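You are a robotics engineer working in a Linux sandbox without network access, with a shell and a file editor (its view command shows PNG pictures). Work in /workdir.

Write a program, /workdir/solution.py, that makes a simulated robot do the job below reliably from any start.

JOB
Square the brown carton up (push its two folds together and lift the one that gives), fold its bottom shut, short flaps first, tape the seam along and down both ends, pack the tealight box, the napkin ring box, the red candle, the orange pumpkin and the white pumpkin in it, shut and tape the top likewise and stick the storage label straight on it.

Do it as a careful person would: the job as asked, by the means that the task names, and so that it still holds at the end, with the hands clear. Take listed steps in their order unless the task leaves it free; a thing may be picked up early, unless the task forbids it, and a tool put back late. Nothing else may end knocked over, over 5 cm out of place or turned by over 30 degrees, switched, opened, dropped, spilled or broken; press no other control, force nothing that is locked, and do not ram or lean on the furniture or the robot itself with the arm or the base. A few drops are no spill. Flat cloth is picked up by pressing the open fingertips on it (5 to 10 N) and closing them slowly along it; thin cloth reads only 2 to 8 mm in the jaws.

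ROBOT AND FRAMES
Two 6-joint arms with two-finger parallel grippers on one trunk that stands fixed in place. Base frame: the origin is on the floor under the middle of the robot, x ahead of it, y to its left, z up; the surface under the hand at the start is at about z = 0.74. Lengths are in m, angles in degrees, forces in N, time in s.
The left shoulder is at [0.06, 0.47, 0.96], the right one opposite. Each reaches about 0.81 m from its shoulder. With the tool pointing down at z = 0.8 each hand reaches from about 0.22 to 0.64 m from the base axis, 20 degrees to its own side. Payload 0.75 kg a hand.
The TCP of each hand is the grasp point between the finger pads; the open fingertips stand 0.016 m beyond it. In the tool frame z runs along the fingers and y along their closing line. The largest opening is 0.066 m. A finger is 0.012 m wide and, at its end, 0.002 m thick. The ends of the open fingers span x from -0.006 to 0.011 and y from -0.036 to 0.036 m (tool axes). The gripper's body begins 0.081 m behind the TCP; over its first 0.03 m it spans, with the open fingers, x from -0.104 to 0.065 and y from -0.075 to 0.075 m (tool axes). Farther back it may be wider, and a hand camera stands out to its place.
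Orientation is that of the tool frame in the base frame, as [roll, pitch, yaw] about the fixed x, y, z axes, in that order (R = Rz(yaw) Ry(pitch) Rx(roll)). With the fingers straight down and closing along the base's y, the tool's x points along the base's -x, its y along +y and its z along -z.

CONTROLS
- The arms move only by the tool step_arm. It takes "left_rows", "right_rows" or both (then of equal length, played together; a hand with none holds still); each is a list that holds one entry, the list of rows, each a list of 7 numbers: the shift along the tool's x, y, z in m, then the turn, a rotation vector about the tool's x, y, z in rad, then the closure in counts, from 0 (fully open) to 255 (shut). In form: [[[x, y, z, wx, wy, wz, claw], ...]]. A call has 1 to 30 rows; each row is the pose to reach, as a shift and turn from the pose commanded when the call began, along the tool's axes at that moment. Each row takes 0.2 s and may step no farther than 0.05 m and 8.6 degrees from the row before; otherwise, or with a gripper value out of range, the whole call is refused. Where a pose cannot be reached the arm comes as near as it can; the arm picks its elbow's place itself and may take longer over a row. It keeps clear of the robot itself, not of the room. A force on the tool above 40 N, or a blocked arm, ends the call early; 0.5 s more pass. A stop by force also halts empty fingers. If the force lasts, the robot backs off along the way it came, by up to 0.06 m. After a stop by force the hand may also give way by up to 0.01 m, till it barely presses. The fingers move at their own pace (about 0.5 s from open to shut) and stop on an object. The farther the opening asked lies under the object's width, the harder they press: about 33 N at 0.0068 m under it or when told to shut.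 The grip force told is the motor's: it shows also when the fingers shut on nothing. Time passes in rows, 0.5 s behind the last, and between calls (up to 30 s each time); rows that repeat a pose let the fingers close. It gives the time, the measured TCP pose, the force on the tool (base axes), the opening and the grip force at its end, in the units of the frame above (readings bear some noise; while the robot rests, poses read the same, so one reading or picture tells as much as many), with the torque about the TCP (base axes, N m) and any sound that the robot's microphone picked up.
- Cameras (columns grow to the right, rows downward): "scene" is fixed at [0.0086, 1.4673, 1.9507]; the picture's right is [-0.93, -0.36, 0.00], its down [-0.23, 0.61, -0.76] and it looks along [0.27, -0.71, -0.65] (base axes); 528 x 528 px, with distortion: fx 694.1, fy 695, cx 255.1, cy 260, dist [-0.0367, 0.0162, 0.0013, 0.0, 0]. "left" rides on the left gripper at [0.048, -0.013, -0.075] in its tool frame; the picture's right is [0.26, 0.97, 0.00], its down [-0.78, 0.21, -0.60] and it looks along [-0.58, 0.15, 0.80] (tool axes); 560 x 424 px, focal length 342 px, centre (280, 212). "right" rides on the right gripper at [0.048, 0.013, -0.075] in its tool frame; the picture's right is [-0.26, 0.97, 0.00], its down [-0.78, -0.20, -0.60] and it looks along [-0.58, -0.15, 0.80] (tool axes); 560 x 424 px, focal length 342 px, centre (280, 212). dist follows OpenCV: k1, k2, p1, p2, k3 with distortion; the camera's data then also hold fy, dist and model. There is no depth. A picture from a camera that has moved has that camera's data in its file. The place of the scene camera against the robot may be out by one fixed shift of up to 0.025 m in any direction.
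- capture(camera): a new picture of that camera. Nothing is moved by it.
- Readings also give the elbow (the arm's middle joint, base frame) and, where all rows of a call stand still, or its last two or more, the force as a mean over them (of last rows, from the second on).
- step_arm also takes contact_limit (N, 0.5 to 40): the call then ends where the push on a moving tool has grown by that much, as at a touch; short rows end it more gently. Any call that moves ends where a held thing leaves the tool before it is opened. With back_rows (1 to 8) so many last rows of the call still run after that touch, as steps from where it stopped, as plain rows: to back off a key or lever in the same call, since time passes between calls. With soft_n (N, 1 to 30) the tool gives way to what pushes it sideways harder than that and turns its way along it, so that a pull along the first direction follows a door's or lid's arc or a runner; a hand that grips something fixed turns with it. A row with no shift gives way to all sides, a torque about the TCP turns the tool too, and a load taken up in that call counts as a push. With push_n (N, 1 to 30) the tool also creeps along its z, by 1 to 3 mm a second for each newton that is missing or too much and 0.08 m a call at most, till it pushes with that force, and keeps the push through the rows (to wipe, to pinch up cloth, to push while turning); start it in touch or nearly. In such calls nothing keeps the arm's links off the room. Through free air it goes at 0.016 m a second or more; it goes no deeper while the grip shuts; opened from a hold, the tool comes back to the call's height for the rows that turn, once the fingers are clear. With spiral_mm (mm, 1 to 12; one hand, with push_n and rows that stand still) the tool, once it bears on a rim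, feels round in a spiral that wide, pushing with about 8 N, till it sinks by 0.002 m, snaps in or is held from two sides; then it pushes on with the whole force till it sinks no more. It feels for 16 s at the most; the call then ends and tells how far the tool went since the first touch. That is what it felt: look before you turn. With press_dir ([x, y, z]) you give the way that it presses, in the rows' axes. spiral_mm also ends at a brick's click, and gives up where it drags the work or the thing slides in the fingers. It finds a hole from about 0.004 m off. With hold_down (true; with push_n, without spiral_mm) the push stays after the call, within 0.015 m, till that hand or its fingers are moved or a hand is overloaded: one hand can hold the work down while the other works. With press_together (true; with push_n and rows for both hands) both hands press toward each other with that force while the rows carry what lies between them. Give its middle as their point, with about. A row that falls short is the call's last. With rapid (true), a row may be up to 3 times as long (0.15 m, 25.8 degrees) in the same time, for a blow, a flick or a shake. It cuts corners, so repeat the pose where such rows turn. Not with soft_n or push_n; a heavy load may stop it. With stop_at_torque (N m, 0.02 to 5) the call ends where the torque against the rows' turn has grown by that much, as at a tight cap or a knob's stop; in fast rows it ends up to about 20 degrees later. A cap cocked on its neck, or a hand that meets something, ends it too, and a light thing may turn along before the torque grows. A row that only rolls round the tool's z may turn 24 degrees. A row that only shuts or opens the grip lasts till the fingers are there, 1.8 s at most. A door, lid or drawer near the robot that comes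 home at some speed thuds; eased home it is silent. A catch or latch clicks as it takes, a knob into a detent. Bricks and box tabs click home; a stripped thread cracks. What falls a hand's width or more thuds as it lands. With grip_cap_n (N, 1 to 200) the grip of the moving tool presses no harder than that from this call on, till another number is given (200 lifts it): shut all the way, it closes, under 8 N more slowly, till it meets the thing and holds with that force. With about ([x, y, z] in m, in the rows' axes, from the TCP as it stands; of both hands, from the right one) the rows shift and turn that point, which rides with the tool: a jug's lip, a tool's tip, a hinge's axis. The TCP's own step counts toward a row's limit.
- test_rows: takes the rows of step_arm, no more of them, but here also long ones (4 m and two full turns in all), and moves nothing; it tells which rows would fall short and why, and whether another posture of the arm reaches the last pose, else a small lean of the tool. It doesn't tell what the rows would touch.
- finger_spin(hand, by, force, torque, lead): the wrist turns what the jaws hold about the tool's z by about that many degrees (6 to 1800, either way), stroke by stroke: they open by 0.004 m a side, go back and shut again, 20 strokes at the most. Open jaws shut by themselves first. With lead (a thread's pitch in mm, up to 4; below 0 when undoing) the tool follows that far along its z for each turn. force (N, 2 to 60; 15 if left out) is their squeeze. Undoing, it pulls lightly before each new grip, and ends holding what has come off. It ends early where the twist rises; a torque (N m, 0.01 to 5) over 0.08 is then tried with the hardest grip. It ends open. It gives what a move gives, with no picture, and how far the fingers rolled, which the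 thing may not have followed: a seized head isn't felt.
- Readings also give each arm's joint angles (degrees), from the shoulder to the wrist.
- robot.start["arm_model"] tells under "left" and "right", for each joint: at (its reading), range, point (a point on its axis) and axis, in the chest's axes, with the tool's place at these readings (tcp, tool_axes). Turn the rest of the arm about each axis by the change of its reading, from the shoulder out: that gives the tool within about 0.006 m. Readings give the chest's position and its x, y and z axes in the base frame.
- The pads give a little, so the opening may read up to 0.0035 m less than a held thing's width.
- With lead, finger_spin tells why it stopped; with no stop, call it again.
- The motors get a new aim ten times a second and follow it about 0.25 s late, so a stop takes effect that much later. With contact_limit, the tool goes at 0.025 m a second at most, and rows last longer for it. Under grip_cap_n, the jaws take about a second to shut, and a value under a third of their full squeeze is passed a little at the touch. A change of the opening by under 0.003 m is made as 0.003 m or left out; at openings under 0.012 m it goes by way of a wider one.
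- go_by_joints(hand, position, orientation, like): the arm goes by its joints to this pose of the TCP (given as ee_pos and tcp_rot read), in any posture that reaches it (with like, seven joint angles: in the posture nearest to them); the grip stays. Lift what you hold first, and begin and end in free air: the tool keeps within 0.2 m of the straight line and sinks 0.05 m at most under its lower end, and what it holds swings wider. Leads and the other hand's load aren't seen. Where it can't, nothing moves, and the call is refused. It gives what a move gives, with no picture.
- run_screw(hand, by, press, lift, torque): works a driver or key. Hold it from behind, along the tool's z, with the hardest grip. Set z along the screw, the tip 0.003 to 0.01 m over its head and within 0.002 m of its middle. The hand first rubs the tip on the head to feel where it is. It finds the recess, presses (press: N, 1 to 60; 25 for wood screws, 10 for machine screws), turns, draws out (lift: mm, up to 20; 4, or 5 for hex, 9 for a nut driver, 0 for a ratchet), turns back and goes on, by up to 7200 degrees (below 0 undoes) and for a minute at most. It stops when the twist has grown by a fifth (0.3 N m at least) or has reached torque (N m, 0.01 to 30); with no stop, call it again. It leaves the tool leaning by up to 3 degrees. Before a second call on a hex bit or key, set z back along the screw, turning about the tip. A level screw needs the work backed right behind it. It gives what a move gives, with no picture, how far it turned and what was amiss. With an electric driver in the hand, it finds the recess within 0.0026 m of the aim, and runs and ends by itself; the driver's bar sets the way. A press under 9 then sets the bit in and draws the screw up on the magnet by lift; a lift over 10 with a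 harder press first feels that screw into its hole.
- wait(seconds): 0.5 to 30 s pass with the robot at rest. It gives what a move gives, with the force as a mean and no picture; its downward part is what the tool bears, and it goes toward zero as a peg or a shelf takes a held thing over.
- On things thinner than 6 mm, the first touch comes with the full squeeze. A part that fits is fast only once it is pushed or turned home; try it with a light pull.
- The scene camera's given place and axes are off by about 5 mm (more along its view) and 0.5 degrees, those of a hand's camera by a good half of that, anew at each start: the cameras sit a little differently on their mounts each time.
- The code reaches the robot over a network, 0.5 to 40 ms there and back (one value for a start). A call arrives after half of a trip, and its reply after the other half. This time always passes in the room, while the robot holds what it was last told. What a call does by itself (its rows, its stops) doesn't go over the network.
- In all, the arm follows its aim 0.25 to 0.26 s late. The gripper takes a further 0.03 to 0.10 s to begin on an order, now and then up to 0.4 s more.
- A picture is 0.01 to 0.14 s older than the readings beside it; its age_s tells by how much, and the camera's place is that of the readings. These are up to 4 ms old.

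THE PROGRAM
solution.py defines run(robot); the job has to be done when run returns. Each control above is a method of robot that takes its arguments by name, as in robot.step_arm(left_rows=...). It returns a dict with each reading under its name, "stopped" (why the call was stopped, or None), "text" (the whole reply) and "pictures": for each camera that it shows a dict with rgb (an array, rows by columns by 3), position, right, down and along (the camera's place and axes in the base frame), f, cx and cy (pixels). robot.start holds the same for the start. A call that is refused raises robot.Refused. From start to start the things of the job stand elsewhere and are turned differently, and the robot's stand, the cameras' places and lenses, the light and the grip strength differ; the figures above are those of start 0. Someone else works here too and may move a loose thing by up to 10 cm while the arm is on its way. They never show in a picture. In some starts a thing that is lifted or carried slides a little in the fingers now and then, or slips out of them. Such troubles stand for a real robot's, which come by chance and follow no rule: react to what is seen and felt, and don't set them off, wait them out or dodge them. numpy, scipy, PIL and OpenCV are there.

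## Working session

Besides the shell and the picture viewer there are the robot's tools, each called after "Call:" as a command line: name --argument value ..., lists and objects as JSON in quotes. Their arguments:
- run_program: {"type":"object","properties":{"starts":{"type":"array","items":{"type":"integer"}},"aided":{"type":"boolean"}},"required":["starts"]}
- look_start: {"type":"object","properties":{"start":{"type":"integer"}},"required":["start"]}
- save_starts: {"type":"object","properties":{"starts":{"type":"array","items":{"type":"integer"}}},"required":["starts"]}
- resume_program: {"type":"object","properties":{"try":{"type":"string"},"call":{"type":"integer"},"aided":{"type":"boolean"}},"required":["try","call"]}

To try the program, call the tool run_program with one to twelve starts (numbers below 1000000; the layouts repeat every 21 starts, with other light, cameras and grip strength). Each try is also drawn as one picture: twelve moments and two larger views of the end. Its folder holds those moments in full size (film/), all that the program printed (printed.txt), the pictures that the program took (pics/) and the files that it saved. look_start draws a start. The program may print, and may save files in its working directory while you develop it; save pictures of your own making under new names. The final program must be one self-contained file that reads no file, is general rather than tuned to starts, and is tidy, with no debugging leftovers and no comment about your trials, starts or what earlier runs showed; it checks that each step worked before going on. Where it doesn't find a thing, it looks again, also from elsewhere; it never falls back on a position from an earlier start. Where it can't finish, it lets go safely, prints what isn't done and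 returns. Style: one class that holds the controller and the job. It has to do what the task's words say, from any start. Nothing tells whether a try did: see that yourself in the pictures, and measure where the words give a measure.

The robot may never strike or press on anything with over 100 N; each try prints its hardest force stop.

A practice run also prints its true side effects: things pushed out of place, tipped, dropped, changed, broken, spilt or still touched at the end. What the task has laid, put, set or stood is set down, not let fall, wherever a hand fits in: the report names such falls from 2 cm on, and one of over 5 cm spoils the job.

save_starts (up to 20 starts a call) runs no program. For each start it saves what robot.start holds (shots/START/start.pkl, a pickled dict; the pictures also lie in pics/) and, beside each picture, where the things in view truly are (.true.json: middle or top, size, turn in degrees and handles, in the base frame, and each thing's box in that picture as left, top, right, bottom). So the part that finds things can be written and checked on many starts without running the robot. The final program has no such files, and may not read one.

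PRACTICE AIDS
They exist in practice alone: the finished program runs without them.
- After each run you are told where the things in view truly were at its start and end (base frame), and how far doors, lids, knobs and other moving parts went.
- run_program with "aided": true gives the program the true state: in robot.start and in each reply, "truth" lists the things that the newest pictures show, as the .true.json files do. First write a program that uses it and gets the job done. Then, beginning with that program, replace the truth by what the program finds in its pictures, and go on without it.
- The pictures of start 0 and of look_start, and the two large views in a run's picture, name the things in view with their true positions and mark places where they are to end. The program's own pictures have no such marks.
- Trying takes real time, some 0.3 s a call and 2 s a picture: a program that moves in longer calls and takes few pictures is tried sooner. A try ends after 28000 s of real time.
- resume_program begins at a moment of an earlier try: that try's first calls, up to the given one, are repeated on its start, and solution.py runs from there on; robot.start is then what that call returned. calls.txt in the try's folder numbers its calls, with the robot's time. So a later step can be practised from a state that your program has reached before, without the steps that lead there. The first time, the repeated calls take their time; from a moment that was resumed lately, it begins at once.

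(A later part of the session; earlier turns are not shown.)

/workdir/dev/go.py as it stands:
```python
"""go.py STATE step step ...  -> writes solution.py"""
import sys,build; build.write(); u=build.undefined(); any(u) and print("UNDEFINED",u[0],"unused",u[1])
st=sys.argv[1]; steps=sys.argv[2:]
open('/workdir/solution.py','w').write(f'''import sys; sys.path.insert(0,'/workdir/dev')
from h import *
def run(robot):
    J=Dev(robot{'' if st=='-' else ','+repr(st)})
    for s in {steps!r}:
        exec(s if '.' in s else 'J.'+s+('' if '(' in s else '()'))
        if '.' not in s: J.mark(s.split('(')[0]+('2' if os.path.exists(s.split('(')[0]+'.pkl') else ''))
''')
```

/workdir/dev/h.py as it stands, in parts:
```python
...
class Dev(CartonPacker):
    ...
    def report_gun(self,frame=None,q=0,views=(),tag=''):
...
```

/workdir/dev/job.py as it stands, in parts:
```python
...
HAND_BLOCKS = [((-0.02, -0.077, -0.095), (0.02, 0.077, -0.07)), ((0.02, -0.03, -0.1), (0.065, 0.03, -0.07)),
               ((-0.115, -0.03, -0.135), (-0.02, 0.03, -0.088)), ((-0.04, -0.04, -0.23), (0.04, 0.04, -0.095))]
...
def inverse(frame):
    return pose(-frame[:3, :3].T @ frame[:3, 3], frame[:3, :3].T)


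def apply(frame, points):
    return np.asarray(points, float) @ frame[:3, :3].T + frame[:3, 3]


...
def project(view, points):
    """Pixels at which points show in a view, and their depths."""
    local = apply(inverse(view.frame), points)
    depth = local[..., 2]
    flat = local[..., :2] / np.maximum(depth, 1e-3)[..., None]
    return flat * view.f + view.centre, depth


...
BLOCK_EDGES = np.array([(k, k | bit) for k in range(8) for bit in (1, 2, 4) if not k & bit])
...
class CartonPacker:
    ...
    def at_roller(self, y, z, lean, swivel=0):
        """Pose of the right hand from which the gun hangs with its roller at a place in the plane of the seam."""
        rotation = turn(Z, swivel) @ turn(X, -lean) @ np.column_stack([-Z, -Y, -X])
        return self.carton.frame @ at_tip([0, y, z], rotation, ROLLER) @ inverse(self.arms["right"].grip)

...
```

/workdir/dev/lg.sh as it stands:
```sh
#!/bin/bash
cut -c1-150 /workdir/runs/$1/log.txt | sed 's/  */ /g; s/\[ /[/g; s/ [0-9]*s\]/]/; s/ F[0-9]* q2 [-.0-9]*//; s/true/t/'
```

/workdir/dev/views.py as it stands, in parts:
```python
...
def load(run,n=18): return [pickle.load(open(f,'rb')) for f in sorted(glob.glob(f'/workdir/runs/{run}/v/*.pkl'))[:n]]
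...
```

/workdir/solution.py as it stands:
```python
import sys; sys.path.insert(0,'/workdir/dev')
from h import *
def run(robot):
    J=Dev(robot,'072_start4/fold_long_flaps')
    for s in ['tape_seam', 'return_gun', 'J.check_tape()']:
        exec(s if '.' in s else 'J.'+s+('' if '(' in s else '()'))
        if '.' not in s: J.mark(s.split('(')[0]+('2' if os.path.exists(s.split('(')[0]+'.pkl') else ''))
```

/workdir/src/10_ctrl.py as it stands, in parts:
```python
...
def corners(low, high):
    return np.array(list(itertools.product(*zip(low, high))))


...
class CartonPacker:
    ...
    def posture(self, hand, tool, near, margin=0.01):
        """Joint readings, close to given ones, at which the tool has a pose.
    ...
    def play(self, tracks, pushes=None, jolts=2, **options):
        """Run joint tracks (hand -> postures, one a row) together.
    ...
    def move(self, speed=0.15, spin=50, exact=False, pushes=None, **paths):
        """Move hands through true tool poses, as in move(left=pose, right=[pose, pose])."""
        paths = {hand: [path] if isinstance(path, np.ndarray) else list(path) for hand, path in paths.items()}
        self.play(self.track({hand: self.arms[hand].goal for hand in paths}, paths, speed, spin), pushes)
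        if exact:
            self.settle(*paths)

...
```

Call:
resume_program --try "072_start4" --call 167 --aided true

```text
start 4: the program ran to its end; ended at 523 s after 131 calls; force stops 0; side effects: none; picture: runs/082_start4/film.png
truly, at the start (base frame, m): brown carton middle [0.326, 0.064, 0.742], turned -86.0 degrees; tealight box middle [0.476, 0.435, 0.758], turned 132.0 degrees; brown carton inside top [0.277, 0.06, 0.828], turned -86.0 degrees; napkin ring box middle [0.307, 0.352, 0.76], turned 16.0 degrees; red candle middle [0.655, 0.123, 0.761], turned 97.0 degrees; orange pumpkin middle [0.438, 0.31, 0.762], turned 76.0 degrees; white pumpkin middle [0.571, 0.2, 0.762], turned 41.0 degrees; storage label middle [0.646, -0.39, 0.815], turned -91.0 degrees; brown carton back wall middle [0.34, -0.105, 0.752], turned to 178.0 degrees (shut 90.0, open 0.0); brown carton back top flap middle [0.438, -0.097, 0.752], turned to 0.0 degrees (shut 90.0, open 0.0); brown carton back bottom flap middle [0.241, -0.113, 0.752], turned to 0.0 degrees (shut 90.0, open 0.0); brown carton left wall middle [0.324, 0.099, 0.749], turned to 2.0 degrees (shut 90.0, open 0.0); brown carton front top flap middle [0.425, 0.072, 0.742], turned to 0.0 degrees (shut 90.0, open 0.0); brown carton front bottom flap middle [0.228, 0.057, 0.742], turned to 0.0 degrees (shut 90.0, open 0.0); brown carton left top flap middle [0.418, 0.107, 0.749], turned to 0.0 degrees (shut 90.0, open 0.0); brown carton left bottom flap middle [0.229, 0.092, 0.749], turned to 0.0 degrees (shut 90.0, open 0.0)
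truly, at the end (base frame, m): brown carton middle [0.305, -0.073, 0.881], turned -54.0 degrees; tealight box middle [0.476, 0.435, 0.758], turned 132.0 degrees; brown carton inside top [0.375, -0.022, 0.931], turned -54.0 degrees; napkin ring box middle [0.307, 0.352, 0.76], turned 16.0 degrees; red candle middle [0.655, 0.123, 0.761], turned 97.0 degrees; orange pumpkin middle [0.438, 0.31, 0.762], turned 76.0 degrees; white pumpkin middle [0.571, 0.2, 0.762], turned 41.0 degrees; storage label middle [0.646, -0.39, 0.815], turned -91.0 degrees; brown carton right bottom flap middle [0.425, -0.087, 0.933], turned to 90.0 degrees (shut 90.0, open 0.0); brown carton right wall middle [0.449, -0.123, 0.881], turned to 87.7 degrees (shut 90.0, open 0.0); brown carton left bottom flap middle [0.33, 0.038, 0.933], turned to 90.0 degrees (shut 90.0, open 0.0); brown carton left wall middle [0.305, 0.074, 0.881], turned to 87.7 degrees (shut 90.0, open 0.0); brown carton front bottom flap middle [0.34, -0.048, 0.937], turned to 90.2 degrees (shut 90.0, open 0.0); brown carton back bottom flap middle [0.414, -0.002, 0.937], turned to 90.3 degrees (shut 90.0, open 0.0); brown carton right top flap middle [0.449, -0.123, 0.787], turned to 0.0 degrees (shut 90.0, open 0.0); red tape gun middle [0.396, -0.343, 0.769], turned 13.0 degrees
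truly, parts that move: brown carton back wall turns from 90 (shut) to 0 (open) degrees: 178 at the start, 92.2 to 178 on the way, 92.3 at the end; brown carton back top flap turns from 90 (shut) to 0 (open) degrees: 0 at the start, 0 to 0.9 on the way, 0.8 at the end; brown carton back bottom flap turns from 90 (shut) to 0 (open) degrees: 0 at the start, 0 to 90.3 on the way, 90.3 at the end; brown carton left wall turns from 90 (shut) to 0 (open) degrees: 2 at the start, 2 to 87.8 on the way, 87.7 at the end; brown carton front top flap turns from 90 (shut) to 0 (open) degrees: 0 at the start, 0 to 1.6 on the way, 1 at the end; brown carton front bottom flap turns from 90 (shut) to 0 (open) degrees: 0 at the start, 0 to 90.3 on the way, 90.2 at the end; brown carton left top flap turns from 90 (shut) to 0 (open) degrees: 0 at the start, 0 to 0 on the way, -0 at the end; brown carton left bottom flap turns from 90 (shut) to 0 (open) degrees: 0 at the start, 0 to 90 on the way, 90 at the end
resumed 167 301.9 301.9
```

```bash
cd /workdir && dev/lg.sh 082_start4 | cut -c1-110 | tail -n +7 | grep -v "0\] sw.* rip$" | grep -v "plan\|bbf"
```

```text
[185] gun fit q0.52 [-1. 1. -4.] [1.1 -1.1 -0.7]
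[185] [4 -180 177] t [7 -180 180] sw [1 1] w21.9 
[191] carton q0.60 err [-0. -2. 0.] y0.2 skew -2.6 [53. 89. 53. 90.]
[197] hold rw=87.7 C(306 -76 883 y-54 t90) |l e0,2,1 F-7.3,11.8,23 w65.1 |r e1,-1,-3 F1.2,0.9,-0 w21.9
[200] tap 3.0 [0 -149 7] t [1 -158 8] sw [1 2] w21.9 rip
[205] !! step_arm None ['heard: snap, rip']
[207] 0.7 [-1 -109 69] t [2 -115 69] sw [1 1] w21.9 
[222] rips [-108. -106. -87. -62. -46. -26. -10. -10.]
[227] hold lw=87.7 C(305 -73 881 y-54 t90) |l e1,-1,2 F1.2,-1.2,15 w30.0 |r e0,2,-1 F7.6,8.6,-6 w21.9
[248] rips [-10. 12. 32. 57. 75. 93. 106.]
[249] MARK top
[252] 0.016 60 2.0 [2 145 3] t [0 135 5] sw [0 2] w23.0 
[253] 0.014 60 2.5 [4 136 5] t [1 136 0] sw [-1 -2] w24.0 
[254] 0.012 60 3.0 [5 132 1] t [2 135 -5] sw [-1 -3] w25.1 
[255] 0.010 60 3.5 [8 117 11] t [4 136 -10] sw [-2 -9] w25.9 
[256] 0.008 60 4.0 [9 112 9] t [4 136 -15] sw [-2 -11] w25.9 
[257] 0.008 60 4.5 [9 107 9] t [3 137 -20] sw [-3 -13] w26.2 
[258] 0.008 60 5.0 [12 103 10] t [7 136 -21] sw [-3 -15] w26.2 
[259] 0.008 60 5.0 [12 103 11] t [8 136 -21] sw [-2 -15] w26.2 
[260] 0.008 60 5.0 [12 103 11] t [8 136 -21] sw [-2 -15] w26.2 
[261] 0.008 60 5.0 [12 103 11] t [8 136 -21] sw [-2 -15] w26.2 
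[262] 0.008 60 5.0 [12 103 11] t [8 136 -21] sw [-2 -15] w26.2 
[263] 0.010 55 5.0 [11 101 14] t [10 138 -15] sw [-2 -15] w26.2 
[264] 0.010 50 5.0 [11 103 16] t [11 140 -12] sw [-2 -15] w26.2 
[265] 0.010 45 5.0 [11 104 17] t [13 143 -8] sw [-2 -15] w26.2 
[266] 0.010 40 5.0 [10 107 17] t [13 146 -6] sw [-2 -15] w26.2 
[267] 0.010 35 5.0 [7 110 14] t [14 152 -6] sw [-1 -16] w26.2 
[268] 0.010 30 5.0 [6 112 15] t [15 154 -2] sw [-1 -16] w26.2 
[268] cut btf=0.8 lw=87.7 C(305 -73 881 y-54 t90)
[270] off btf=0.8 rw=87.7 C(305 -73 881 y-54 t90)
[271] tuck 89.6817 44.1715 89.6817 20 10.92
[272] !! step_arm None ['heard: snap']
[273] [-212 -58 290] t [-176 -32 268] sw [-1 -15] w26.2 snap
[274] MARK tape_seam
[281] [-76 -400 -104] t [-66 -370 -108] sw [12 4] w22.4 snap
[286] MARK return_gun
[292] carton q0.53 err [2. -1. 2.] y-0.1 skew -3.0 [91. 90. 86. 90.]
[292] rw=87.7 C(305 -73 881 y-54 t90)
[298] tape . . . . . . . 71 71 71 70 71 . . . . . .
[298] tape . . . 53 52 50 47 45 41 36 30 25 27 27 . . . .
[298] tape . . . . . . . . . . . . . 65 0 -1 0 0
[298] tape 57 -2 1 2 1 0 4 . . . . . . . . . . .
```

```bash
cd /workdir; cat > dev/x_t4.py <<'E'
over, wall = TOP + ROLLER_RADIUS, END + ROLLER_RADIUS
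arm=J.arms['right']; L=62
J.move(.05,pushes={'right':0*Z},right=[J.at_roller(SEAM,over+.008,0)]*2); J.report_gun(tag='up')
J.move(.05,30,right=[J.at_roller(wall+.02,over+.008,20),J.at_roller(wall+.025,TOP,L)]); J.report_gun(tag='out')
def tap(z,L,run,d):
    J.move(.05,30,right=[J.at_roller(wall+run,z,L)]*2); J.heard=''
    J.play({'right':np.linspace(J.posture('right',J.at_roller(wall-d,z,L),arm.goal),arm.goal,3)}); J.report_gun(tag=f'{L} {run} {d:.3f}')
    return J.heard
for z,L,run,s in ((.052,62,.025,'rip'),(.032,62,.025,'rip'),(.012,62,.025,'rip'),(.012,38,.025,'snap')):
    for d in np.arange(0,.021,.002):
        if s in tap(z,L,run,d) or arm.width>.0236: break
J.st('end','')
E
cd dev && python3 go.py 082_start4/top "exec(open('/workdir/dev/x_t4.py').read(),{**globals(),'J':J})"
```

```text
UNDEFINED [] unused ['on_level', 'optimize']
```

Call:
resume_program --try "082_start4" --call 249 --aided true

```text
start 4: the program ran to its end; ended at 511 s after 74 calls; force stops 0; side effects: decor carton back bottom is still touched; tape gun is still touched; picture: runs/083_start4/film.png
truly, at the start (base frame, m): brown carton middle [0.326, 0.064, 0.742], turned -86.0 degrees; tealight box middle [0.476, 0.435, 0.758], turned 132.0 degrees; brown carton inside top [0.277, 0.06, 0.828], turned -86.0 degrees; napkin ring box middle [0.307, 0.352, 0.76], turned 16.0 degrees; red candle middle [0.655, 0.123, 0.761], turned 97.0 degrees; orange pumpkin middle [0.438, 0.31, 0.762], turned 76.0 degrees; white pumpkin middle [0.571, 0.2, 0.762], turned 41.0 degrees; storage label middle [0.646, -0.39, 0.815], turned -91.0 degrees; brown carton back wall middle [0.34, -0.105, 0.752], turned to 178.0 degrees (shut 90.0, open 0.0); brown carton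 back top flap middle [0.438, -0.097, 0.752], turned to 0.0 degrees (shut 90.0, open 0.0); brown carton back bottom flap middle [0.241, -0.113, 0.752], turned to 0.0 degrees (shut 90.0, open 0.0); brown carton left wall middle [0.324, 0.099, 0.749], turned to 2.0 degrees (shut 90.0, open 0.0); brown carton front top flap middle [0.425, 0.072, 0.742], turned to 0.0 degrees (shut 90.0, open 0.0); brown carton front bottom flap middle [0.228, 0.057, 0.742], turned to 0.0 degrees (shut 90.0, open 0.0); brown carton left top flap middle [0.418, 0.107, 0.749], turned to 0.0 degrees (shut 90.0, open 0.0); brown carton left bottom flap middle [0.229, 0.092, 0.749], turned to 0.0 degrees (shut 90.0, open 0.0)
truly, at the end (base frame, m): brown carton middle [0.31, -0.079, 0.881], turned -53.0 degrees; tealight box middle [0.476, 0.435, 0.758], turned 132.0 degrees; napkin ring box middle [0.307, 0.352, 0.76], turned 16.0 degrees; red candle middle [0.655, 0.123, 0.761], turned 97.0 degrees; orange pumpkin middle [0.438, 0.31, 0.762], turned 76.0 degrees; white pumpkin middle [0.571, 0.2, 0.762], turned 41.0 degrees; storage label middle [0.646, -0.39, 0.815], turned -91.0 degrees; red tape gun middle [0.258, 0.162, 1.018], turned -66.0 degrees; brown carton back bottom flap middle [0.418, -0.006, 0.937], turned to 90.3 degrees (shut 90.0, open 0.0); brown carton left bottom flap middle [0.333, 0.033, 0.933], turned to 90.0 degrees (shut 90.0, open 0.0); brown carton back wall middle [0.453, 0.02, 0.881], turned to 92.3 degrees (shut 90.0, open 0.0); brown carton left wall middle [0.309, 0.068, 0.881], turned to 87.7 degrees (shut 90.0, open 0.0); brown carton front bottom flap middle [0.344, -0.053, 0.937], turned to 90.1 degrees (shut 90.0, open 0.0); brown carton right bottom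 flap middle [0.429, -0.092, 0.933], turned to 90.0 degrees (shut 90.0, open 0.0); brown carton back top flap middle [0.452, 0.019, 0.783], turned to 0.8 degrees (shut 90.0, open 0.0); brown carton left top flap middle [0.309, 0.068, 0.787], turned to -0.0 degrees (shut 90.0, open 0.0)
truly, parts that move: brown carton back wall turns from 90 (shut) to 0 (open) degrees: 178 at the start, 92.2 to 178 on the way, 92.3 at the end; brown carton back top flap turns from 90 (shut) to 0 (open) degrees: 0 at the start, 0 to 0.9 on the way, 0.8 at the end; brown carton back bottom flap turns from 90 (shut) to 0 (open) degrees: 0 at the start, 0 to 90.3 on the way, 90.3 at the end; brown carton left wall turns from 90 (shut) to 0 (open) degrees: 2 at the start, 2 to 87.8 on the way, 87.7 at the end; brown carton front top flap turns from 90 (shut) to 0 (open) degrees: 0 at the start, 0 to 1.6 on the way, 1.6 at the end; brown carton front bottom flap turns from 90 (shut) to 0 (open) degrees: 0 at the start, 0 to 90.3 on the way, 90.1 at the end; brown carton left top flap turns from 90 (shut) to 0 (open) degrees: 0 at the start, 0 to 0 on the way, -0 at the end; brown carton left bottom flap turns from 90 (shut) to 0 (open) degrees: 0 at the start, 0 to 90 on the way, 90 at the end
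resumed 249 422.8 422.8
```

```bash
cd /workdir && dev/lg.sh 083_start4 | cut -c1-110
```

```text
[250] up [-1 107 75] t [-2 100 75] sw [0 1] w21.9 
[251] out [-1 161 56] t [-1 156 54] sw [0 1] w21.9 
[253] 62 0.025 0.000 [1 163 51] t [1 159 49] sw [0 1] w21.9 
[255] 62 0.025 0.002 [0 162 47] t [1 157 47] sw [0 1] w21.9 
[257] 62 0.025 0.004 [-1 163 46] t [-1 158 45] sw [0 1] w21.9 
[259] 62 0.025 0.006 [0 163 47] t [0 158 46] sw [0 1] w21.9 
[261] 62 0.025 0.008 [0 163 45] t [1 160 41] sw [1 0] w21.9 
[263] 62 0.025 0.010 [-1 160 42] t [-1 158 38] sw [0 0] w21.9 rip
[265] 62 0.025 0.000 [2 163 30] t [4 160 27] sw [1 0] w21.9 
[267] 62 0.025 0.002 [-1 161 24] t [0 159 20] sw [0 0] w21.9 
[269] 62 0.025 0.004 [1 162 27] t [0 160 23] sw [0 0] w21.9 
[271] 62 0.025 0.006 [-2 162 25] t [-2 160 21] sw [0 0] w21.9 
[273] 62 0.025 0.008 [-2 158 17] t [-1 157 13] sw [1 0] w21.9 
[275] 62 0.025 0.010 [-2 161 23] t [0 161 18] sw [1 -1] w21.9 
[277] 62 0.025 0.012 [-1 161 24] t [0 162 19] sw [0 -1] w22.1 
[279] 62 0.025 0.014 [1 163 30] t [0 164 25] sw [0 -1] w22.1 
[281] 62 0.025 0.016 [-1 162 26] t [0 163 21] sw [0 -1] w22.1 
[283] 62 0.025 0.018 [1 164 28] t [1 166 23] sw [0 -1] w22.1 rip
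[285] 62 0.025 0.000 [1 161 8] t [1 163 2] sw [0 -1] w22.1 
[287] 62 0.025 0.002 [0 161 6] t [1 164 0] sw [1 -1] w22.1 
[289] 62 0.025 0.004 [2 161 8] t [1 164 1] sw [0 -2] w22.1 
[291] 62 0.025 0.006 [1 163 10] t [1 166 4] sw [0 -1] w22.1 
[293] 62 0.025 0.008 [-1 164 9] t [0 166 4] sw [1 -1] w22.1 
[295] 62 0.025 0.010 [-1 164 11] t [0 166 6] sw [0 -1] w22.1 
[297] 62 0.025 0.012 [-2 163 5] t [-2 165 0] sw [0 -1] w22.1 
[299] 62 0.025 0.014 [-1 163 6] t [-1 165 1] sw [0 -1] w22.1 
[301] 62 0.025 0.016 [-4 163 6] t [-3 165 1] sw [0 -1] w22.1 
[303] 62 0.025 0.018 [-3 163 5] t [-3 165 -1] sw [0 -1] w22.1 
[305] 62 0.025 0.020 [-1 166 13] t [-1 170 7] sw [0 -2] w22.4 
[307] 38 0.025 0.000 [0 163 8] t [2 168 3] sw [0 -2] w22.4 
[309] 38 0.025 0.002 [-2 162 2] t [0 166 -3] sw [1 -2] w22.4 
[311] 38 0.025 0.004 [-1 162 2] t [0 166 -4] sw [0 -2] w22.1 
[313] 38 0.025 0.006 [-2 164 6] t [0 168 1] sw [1 -2] w22.1 
[315] 38 0.025 0.008 [0 161 5] t [2 165 1] sw [0 -2] w22.1 
[317] 38 0.025 0.010 [-5 163 1] t [-3 165 -3] sw [1 -1] w22.1 
[319] 38 0.025 0.012 [-1 164 8] t [2 168 3] sw [1 -2] w22.4 
[321] 38 0.025 0.014 [-1 163 5] t [0 168 -1] sw [0 -2] w22.4 
[323] !! step_arm None ['heard: snap']
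[323] 38 0.025 0.016 [-1 162 4] t [0 166 -2] sw [0 -2] w22.4 snap
[323] end btf=0.8 lw=87.7 C(310 -79 881 y-53 t90)
```

```bash
cd /workdir; awk '/    def (work_place|tip_carton|stand_up|lay_down|set_upright|fold_short_flaps|fold_long_flaps)\(/{p=1} /^    def /&&!/def (work_place|tip_carton|stand_up|lay_down|set_upright|fold_short_flaps|fold_long_flaps)\(/{p=0} p' src/40*; cat dev/s.sh dev/sim_stubs.py
```

```text
    def work_place(self):
        """Where on the table the standing carton is clear of things and within both hands' reach."""
        outline = block_points([-0.09, -0.125, 0.03], [0.09, 0.125, 0.03], 0.02)
        solids = self.room("table", "carton")

        def cost(place):
            x, y, yaw = place
            frame = pose([x, y, TABLE], turn(Z, yaw))
            beyond = [np.linalg.norm(apply(frame, wrist) - SHOULDER[hand]) - 0.575 for hand, wrist in FAR_WRISTS]
            beyond += [1.5 * (0.045 - clearance(apply(frame, outline), solids)), max(self.table_edge + 0.125, 0.35) - x]
            return (np.maximum(beyond, 0) ** 2).sum() + 1e-6 * (yaw - 35) ** 2 + 1e-3 * ((WORK_PLACE - [x, y]) ** 2).sum()

        x, y, yaw = min(itertools.product(np.arange(0.32, 0.48, 0.01), np.arange(-0.12, 0.14, 0.01), range(23, 50, 3)), key=cost)
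        self.say("work place", x, y, yaw, np.sqrt(cost((x, y, yaw))))
        return pose([x, y, TABLE], turn(Z, yaw))

    def tip_carton(self, ends):
        """Clamp the carton by its end walls and set it down in that one of some poses which leaves the hands most room.

        The fingertips meet the walls nearly end on, for only their pads grip card.
        """
        start = self.carton.frame

        def way(end):
            lifted, over = [pose((TABLE + 0.195 - frame[2, 3]) * Z) @ frame for frame in (start, end)]
            return [start, lifted, blend(lifted, over, 0.5), over, pose(0.012 * Z) @ end, pose(-0.001 * Z) @ end]

        def clamp(hand, end, aside, roll, lean):
            wall = inverse(start) @ wall_frame(self.carton, 2 + int(SIDE[hand]))
            touch = wall @ at_tip([CARD / 2, SIDE[hand] * aside, 0], turn(X, roll) @ turn(Y, lean) @ aim(-X, Y))
            return [start @ touch @ pose(-0.025 * Z), *[frame @ touch for frame in way(end)], end @ touch @ pose(-0.025 * Z)]

        def choices(hand, end, aside):
            return hand, clamp, list(itertools.product([hand], [end], [aside], range(-180, 180, 15), (9, -5))), self.room("carton")

        best, paths = (-np.inf,), {}
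        for rank, choice in enumerate(itertools.product(ends, (0.02, 0.035, 0.05))):
            if best[0] < 0.006 - rank / 2000:
                plans = [self.best(*choices(hand, *choice)) for hand in HANDS]
                best = max(best, (min(plan.room if plan else -1 for plan in plans) - rank / 2000, *choice), key=lambda entry: entry[0])
        end, frames = best[1], way(best[1])

        def squeeze(frame, force):
            return {hand: SIDE[hand] * force * frame[:3, 1] for hand in HANDS}

        for hand in HANDS:
            self.arms[hand].point, self.arms[hand].claw = TIP * Z, OPEN
            paths[hand] = self.begin(*choices(hand, *best[1:])).path
        self.settle(*HANDS)
        self.move(0.04, **{hand: paths[hand][1] for hand in HANDS})
        self.press(**squeeze(start, 5.5))
        for stage, frame in enumerate(frames[1:], 2):
            self.st("carry")
            if abs(np.linalg.norm(self.tip("left") - self.tip("right")) - 2 * HALF[1] - CARD) > 0.015:
                raise Unfinished("the carton is not between the hands")
            self.move(0.06, 30, pushes=squeeze(frame, 5.5), **{hand: paths[hand][stage] for hand in HANDS})
        self.carton.frame = end
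        self.press(**squeeze(end, 0))
        self.move(0.05, **{hand: paths[hand][-1] for hand in HANDS})
        self.st("down")

    def stand_up(self):
        """Stand the lying carton at the work place with its bottom up."""
        place = self.work_place()
        self.tip_carton([place @ pose((CREASE[0] + FLAP) * Z, turn(Z, yaw)) for yaw in (0, -3, -6, -9)])

    def lay_down(self):
        """Lay the carton on its side again."""
        self.see_carton(skew=1, flaps=0)
        place = self.work_place() @ pose([-0.035, 0, HALF[0] + CARD / 2])
        self.tip_carton([place @ pose(rotation=turn(Z, yaw) @ turn(Y, -90)) for yaw in (0, -15, -30)])

    def set_upright(self):
        """Take the lying carton by its uppermost flap and set it on its taped bottom."""
        self.see_carton(skew=0, flaps=0)
        start, end = self.carton.frame, self.work_place() @ pose((CREASE[0] + CARD / 2) * Z, turn(Y, 180))
        flap = inverse(start) @ flap_frame(self.carton, 0, 0, -1)
        over = end @ pose([-0.04, 0, -0.06])
        frames = [start, pose(0.03 * Z) @ blend(start, over, 0.25), over, end @ pose([-0.004, 0, -0.008]), end]

        def pinch(along, slant, jaws):
            grip = flap @ at_tip([0, -along, FLAP - 0.022], turn(X, slant) @ aim(-Z, jaws * X))
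            return [start @ grip @ pose(-0.05 * Z), *[frame @ grip for frame in frames], end @ grip @ pose(-0.05 * Z)]

        places = [(0, 30), (0.03, 33), (0.06, 33), (0.1, 45), (0.1, 60)]
        path = self.begin("left", pinch, [(*place, jaws) for place in places for jaws in (-1, 1)], self.room("carton")).path
        self.move(0.06, exact=True, left=path[1])
        self.claw(6, 22, left=SHUT)
        self.st("pinched")
        if self.arms["left"].width < 0.001:
            raise Unfinished("the fingers miss the carton's flap")
        for tool in path[2:-1]:
            self.move(0.06, 30, left=tool)
            self.st("upright")
        self.settle("left")
        self.carton = carton_at(end @ pose(rotation=turn(Y, 180)), lower=(90, 90, 90, 90))
        self.claw(3, 200, left=OPEN)
        self.move(left=path[-1])
        self.see_carton(skew=1)
        self.rest("right")

    def fold_short_flaps(self):
        """Fold both short flaps at once, well past level, so that they stay nearly shut."""
        self.see_carton(skew=6)
        square = carton_at(self.carton.frame @ pose(rotation=turn(Z, self.carton.skew / 2)))
        first = self.carton.upper[1::2].min()
        angles = [first - 12, *np.linspace(first, 121, 7)]

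        def flap(hand, angle):
            return flap_frame(square, 2 + int(SIDE[hand]), angle)

        def fold(hand, flattest):
            path = [at_tip(apply(flap(hand, angle), [np.interp(angle, [60, 110], [0.003, 0.0055]), 0, np.interp(angle, [60, 133], [0.06, 0.045])]),
                           flap(hand, 0)[:3, :3] @ turn(Y, np.interp(angle, [95 - flattest, 60, 90, 133], [flattest, 35, 30, 22])) @ aim(-Z, -Y))
                    for angle in angles]
            return [path[0] @ pose(-0.015 * Z), *path, pose(0.1 * Z) @ path[-1] @ pose(rotation=turn(Y, -15))]

        paths = {}
        for hand in HANDS:
            self.arms[hand].point, self.arms[hand].claw = TIP * Z, OPEN
            paths[hand] = self.begin(hand, fold, [(hand, 82), (hand, 76)]).path
        self.move(0.08, exact=True, **{hand: paths[hand][1] for hand in HANDS})
        for stage, angle in enumerate(angles[1:], 2):
            self.move(0.045, pushes={hand: -min((angle - first) / 9, 4) * flap(hand, angle)[:3, 0] for hand in HANDS},
                      **{hand: paths[hand][stage] for hand in HANDS})
            self.st(f"short {angle:.0f}")
        self.pause(9)
        self.move(0.08, pushes={hand: 0 * Z for hand in HANDS}, **{hand: paths[hand][-1] for hand in HANDS})
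        self.carton = carton_at(square.frame, 0, (0, 78, 0, 78), self.carton.lower)
        self.see_carton(flaps=(3, 10, 3, 10))
        if self.carton.upper[1::2].min() < 65:
            raise Unfinished("the short flaps do not stay down")

    def fold_long_flaps(self):
        """Hold the short flaps down with one hand and fold the long ones over them by pressing on their corners."""
        carton = self.carton

        def wedge(lean):
            return [carton.frame @ at_tip([x, 0, CREASE[1] + z], turn(X, lean) @ turn(Y, tilt) @ aim(-Z, Y))
                    for x, z, tilt in ((-0.03, 0.125, -35), (0.002, 0.06, -18), (0.002, 0.03, -12), (0.002, -0.015, -10))]

        def on_corner(hand, side, skew, angle, above=0.0):
            end, aside = -SIDE[hand], -0.002 * side
            corner = apply(inverse(carton.frame) @ flap_frame(carton, side, angle), FLAP * Z) + [aside, 0.118 * end, above + 0.002]
            return carton.frame @ at_tip(corner, turn(Z, skew) @ turn(X, 18 * end) @ aim(-end * Y, -end * Z), FINGER_BACK * [1, end, 1])

        def press(hand, side, skew):
            first = carton.upper[side]
            path = [on_corner(hand, side, skew, *stage) for stage in ((first, 0.04), (first,), (60,), (89,), (70,), (55,), (55, 0.035))]
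            return [*path, path[-1] @ pose(-0.07 * Z)]

        def prepare(hand, side):
            self.arms[hand].claw, self.arms[hand].point = 250, FINGER_BACK * [1, -SIDE[hand], 1]
            plans[hand] = self.begin(hand, press, [(hand, side, skew) for skew in (0, -15, 15, -30, 30)], self.room("carton"), 0)
            self.move(0.08, exact=True, **{hand: on_corner(*plans[hand].option, carton.upper[side], 0.008)})

        def fold(hand, *angles):
            side = plans[hand].option[1]
            for angle in [angle for angle in angles if angle > carton.upper[side] - 8]:
                short = (self.tool(hand) - self.goal(hand))[2, 3]
                force = np.clip(200 * short - self.arms[hand].push[2], 4, 9) + 3 * (angle > 85) if angle > 30 else 5
                self.move(0.035, pushes={hand: -force * Z}, **{hand: on_corner(*plans[hand].option, angle)})
                carton.upper[side] = angle
                self.st(f"long {angle} {force:.1f}")

        def leave(hand):
            self.move(0.06, pushes={hand: 0 * Z}, **{hand: plans[hand].path[-4:-2]})
            self.move(**{hand: plans[hand].path[-2:]})

        leans, plans = [(lean,) for lean in (0, 4, -4)], {}
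        second = "right" if self.best("right", wedge, leans, ()) else "left"
        first = OTHER[second]
        hold = self.begin(second, wedge, leans).path
        prepare(first, 0)
        self.move(0.08, exact=True, **{second: hold[1:3]})
        self.move(0.04, **{second: hold[3]})
        fold(first, 0, 15, 30, 45)
        self.move(0.08, **{second: hold[2::-1]})
        fold(first, 56, 67, 78, 89)
        prepare(second, 2)
        fold(second, 0, 15, 30, 36)
        leave(first)
        fold(second, 45, 56, 67, 78, 89)
        self.pause(14)
        leave(second)
        for arm in self.arms.values():
            arm.point, arm.claw = TIP * Z, OPEN
        carton.upper[:] = 52, 88, 52, 88
        self.see_carton(skew=1, flaps=(10, 2, 10, 2))
        if self.carton.upper[::2].min() < 35:
            raise Unfinished("the long flaps do not stay folded")
#!/bin/bash
# s.sh 'regex of plan names' [layouts]   (env STEPS)
p=$1; shift
OMP_NUM_THREADS=1 python3 /workdir/dev/sim.py -v "$@" 2>&1| grep -E "^plan \w+ ($p)|^route| ok |FAIL|ARMS|Error|job.py.*line.*ZZZ" | tr '\n' ';' | sed 's/plan //g; s/right //g; s/left //g; s/np.float64//g; s/, /,/g; s/};/}\n/g'
ALL='clear_way;square_up;stand_up;fold_short_flaps;fold_long_flaps;seal;lay_down;set_upright;rest("right");pack_all;fold_short_flaps;fold_long_flaps;seal;stick_label'
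def feel(s,way,most,*hands): s.move(**{h:s.shifted(h,way*most*.4) for h in hands})
Sim.feel=feel; Sim.mark=lambda *a:0
Sim.report_thing=Sim.report_gun=lambda *a,**k:0
Sim.spot=lambda s,name,views,near=None,*a:(near,2)
Sim.fit_thing=lambda s,name,views,frame,*a:(frame,.6)
def grasp(s,hand,name,force): s.fake_width=np.mean(HELD_WIDTH.get(name,ITEM_WIDTH))+.001; CartonPacker.grasp(s,hand,name,force)
Sim.check_tape=lambda s:setattr(s,"taped",False)
Sim.grasp=grasp
Sim.fake_width=.003
Sim.report_carton=lambda *a:0
Sim.fit_carton=lambda s,v,c,*a,**k:(c,.6)
def upright(s): s.carton=carton_at(s.work_place()@pose(.058*Z),lower=(90,)*4); s.rest('right')
def pack_all(s):
    for n in ITEMS: s.pack(n)
Sim.upright=upright; Sim.pack_all=pack_all
Sim.report_label=lambda *a:0
Sim.fit_thing=lambda s,name,views,frame,*a:(frame,.41)
def closed(s):
    s.upright(); s.carton.upper[:]=90
    for n in ITEMS: s.things.pop(n)
Sim.closed=closed
if os.environ.get('WP'):
    WP=[float(v) for v in os.environ['WP'].split(',')]
    Sim.work_place=lambda s:pose([*WP[:2],TABLE],turn(Z,WP[2]))
Sim.look=lambda s,h:SimpleNamespace(rgb=1)
```

```bash
cd /workdir && cat > /tmp/t.py <<'E'
import sys,glob; sys.path.insert(0,'/workdir/dev')
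from h import *
ims=[]
for f in ('080_start4/v/0182_left','080_start4/v/0185_left'):
    v=pickle.load(open(f'/workdir/runs/{f}.pkl','rb')); T=v.tools['right']; k=4
    im=cv2.resize((255*(v.rgb[...,::-1]/255.)**.55).astype(np.uint8),None,fx=k,fy=k,interpolation=cv2.INTER_CUBIC)
    for lo,hi in HAND_BLOCKS[:1]:
        P=((project(v,apply(T,corners(lo,hi)))[0]+.5)*k).round().astype(int)
        for a,b in BLOCK_EDGES: cv2.line(im,tuple(map(int,P[a])),tuple(map(int,P[b])),(0,255,255),1)
    c=(project(v,apply(T,-.06*Z))[0]*k).astype(int); im=cv2.copyMakeBorder(im,400,400,400,400,0); ims.append(im[c[1]+120:c[1]+680,c[0]+100:c[0]+700]); print(c/k,apply(inverse(T),v.frame[:3,3]))
cv2.imwrite('/tmp/a.png',np.hstack(ims))
E
python3 /tmp/t.py
```

```text
[348.5  261.25] [-0.0561  0.3137  0.0494]
[252.  139.5] [-0.0613  0.2603 -0.1637]
```

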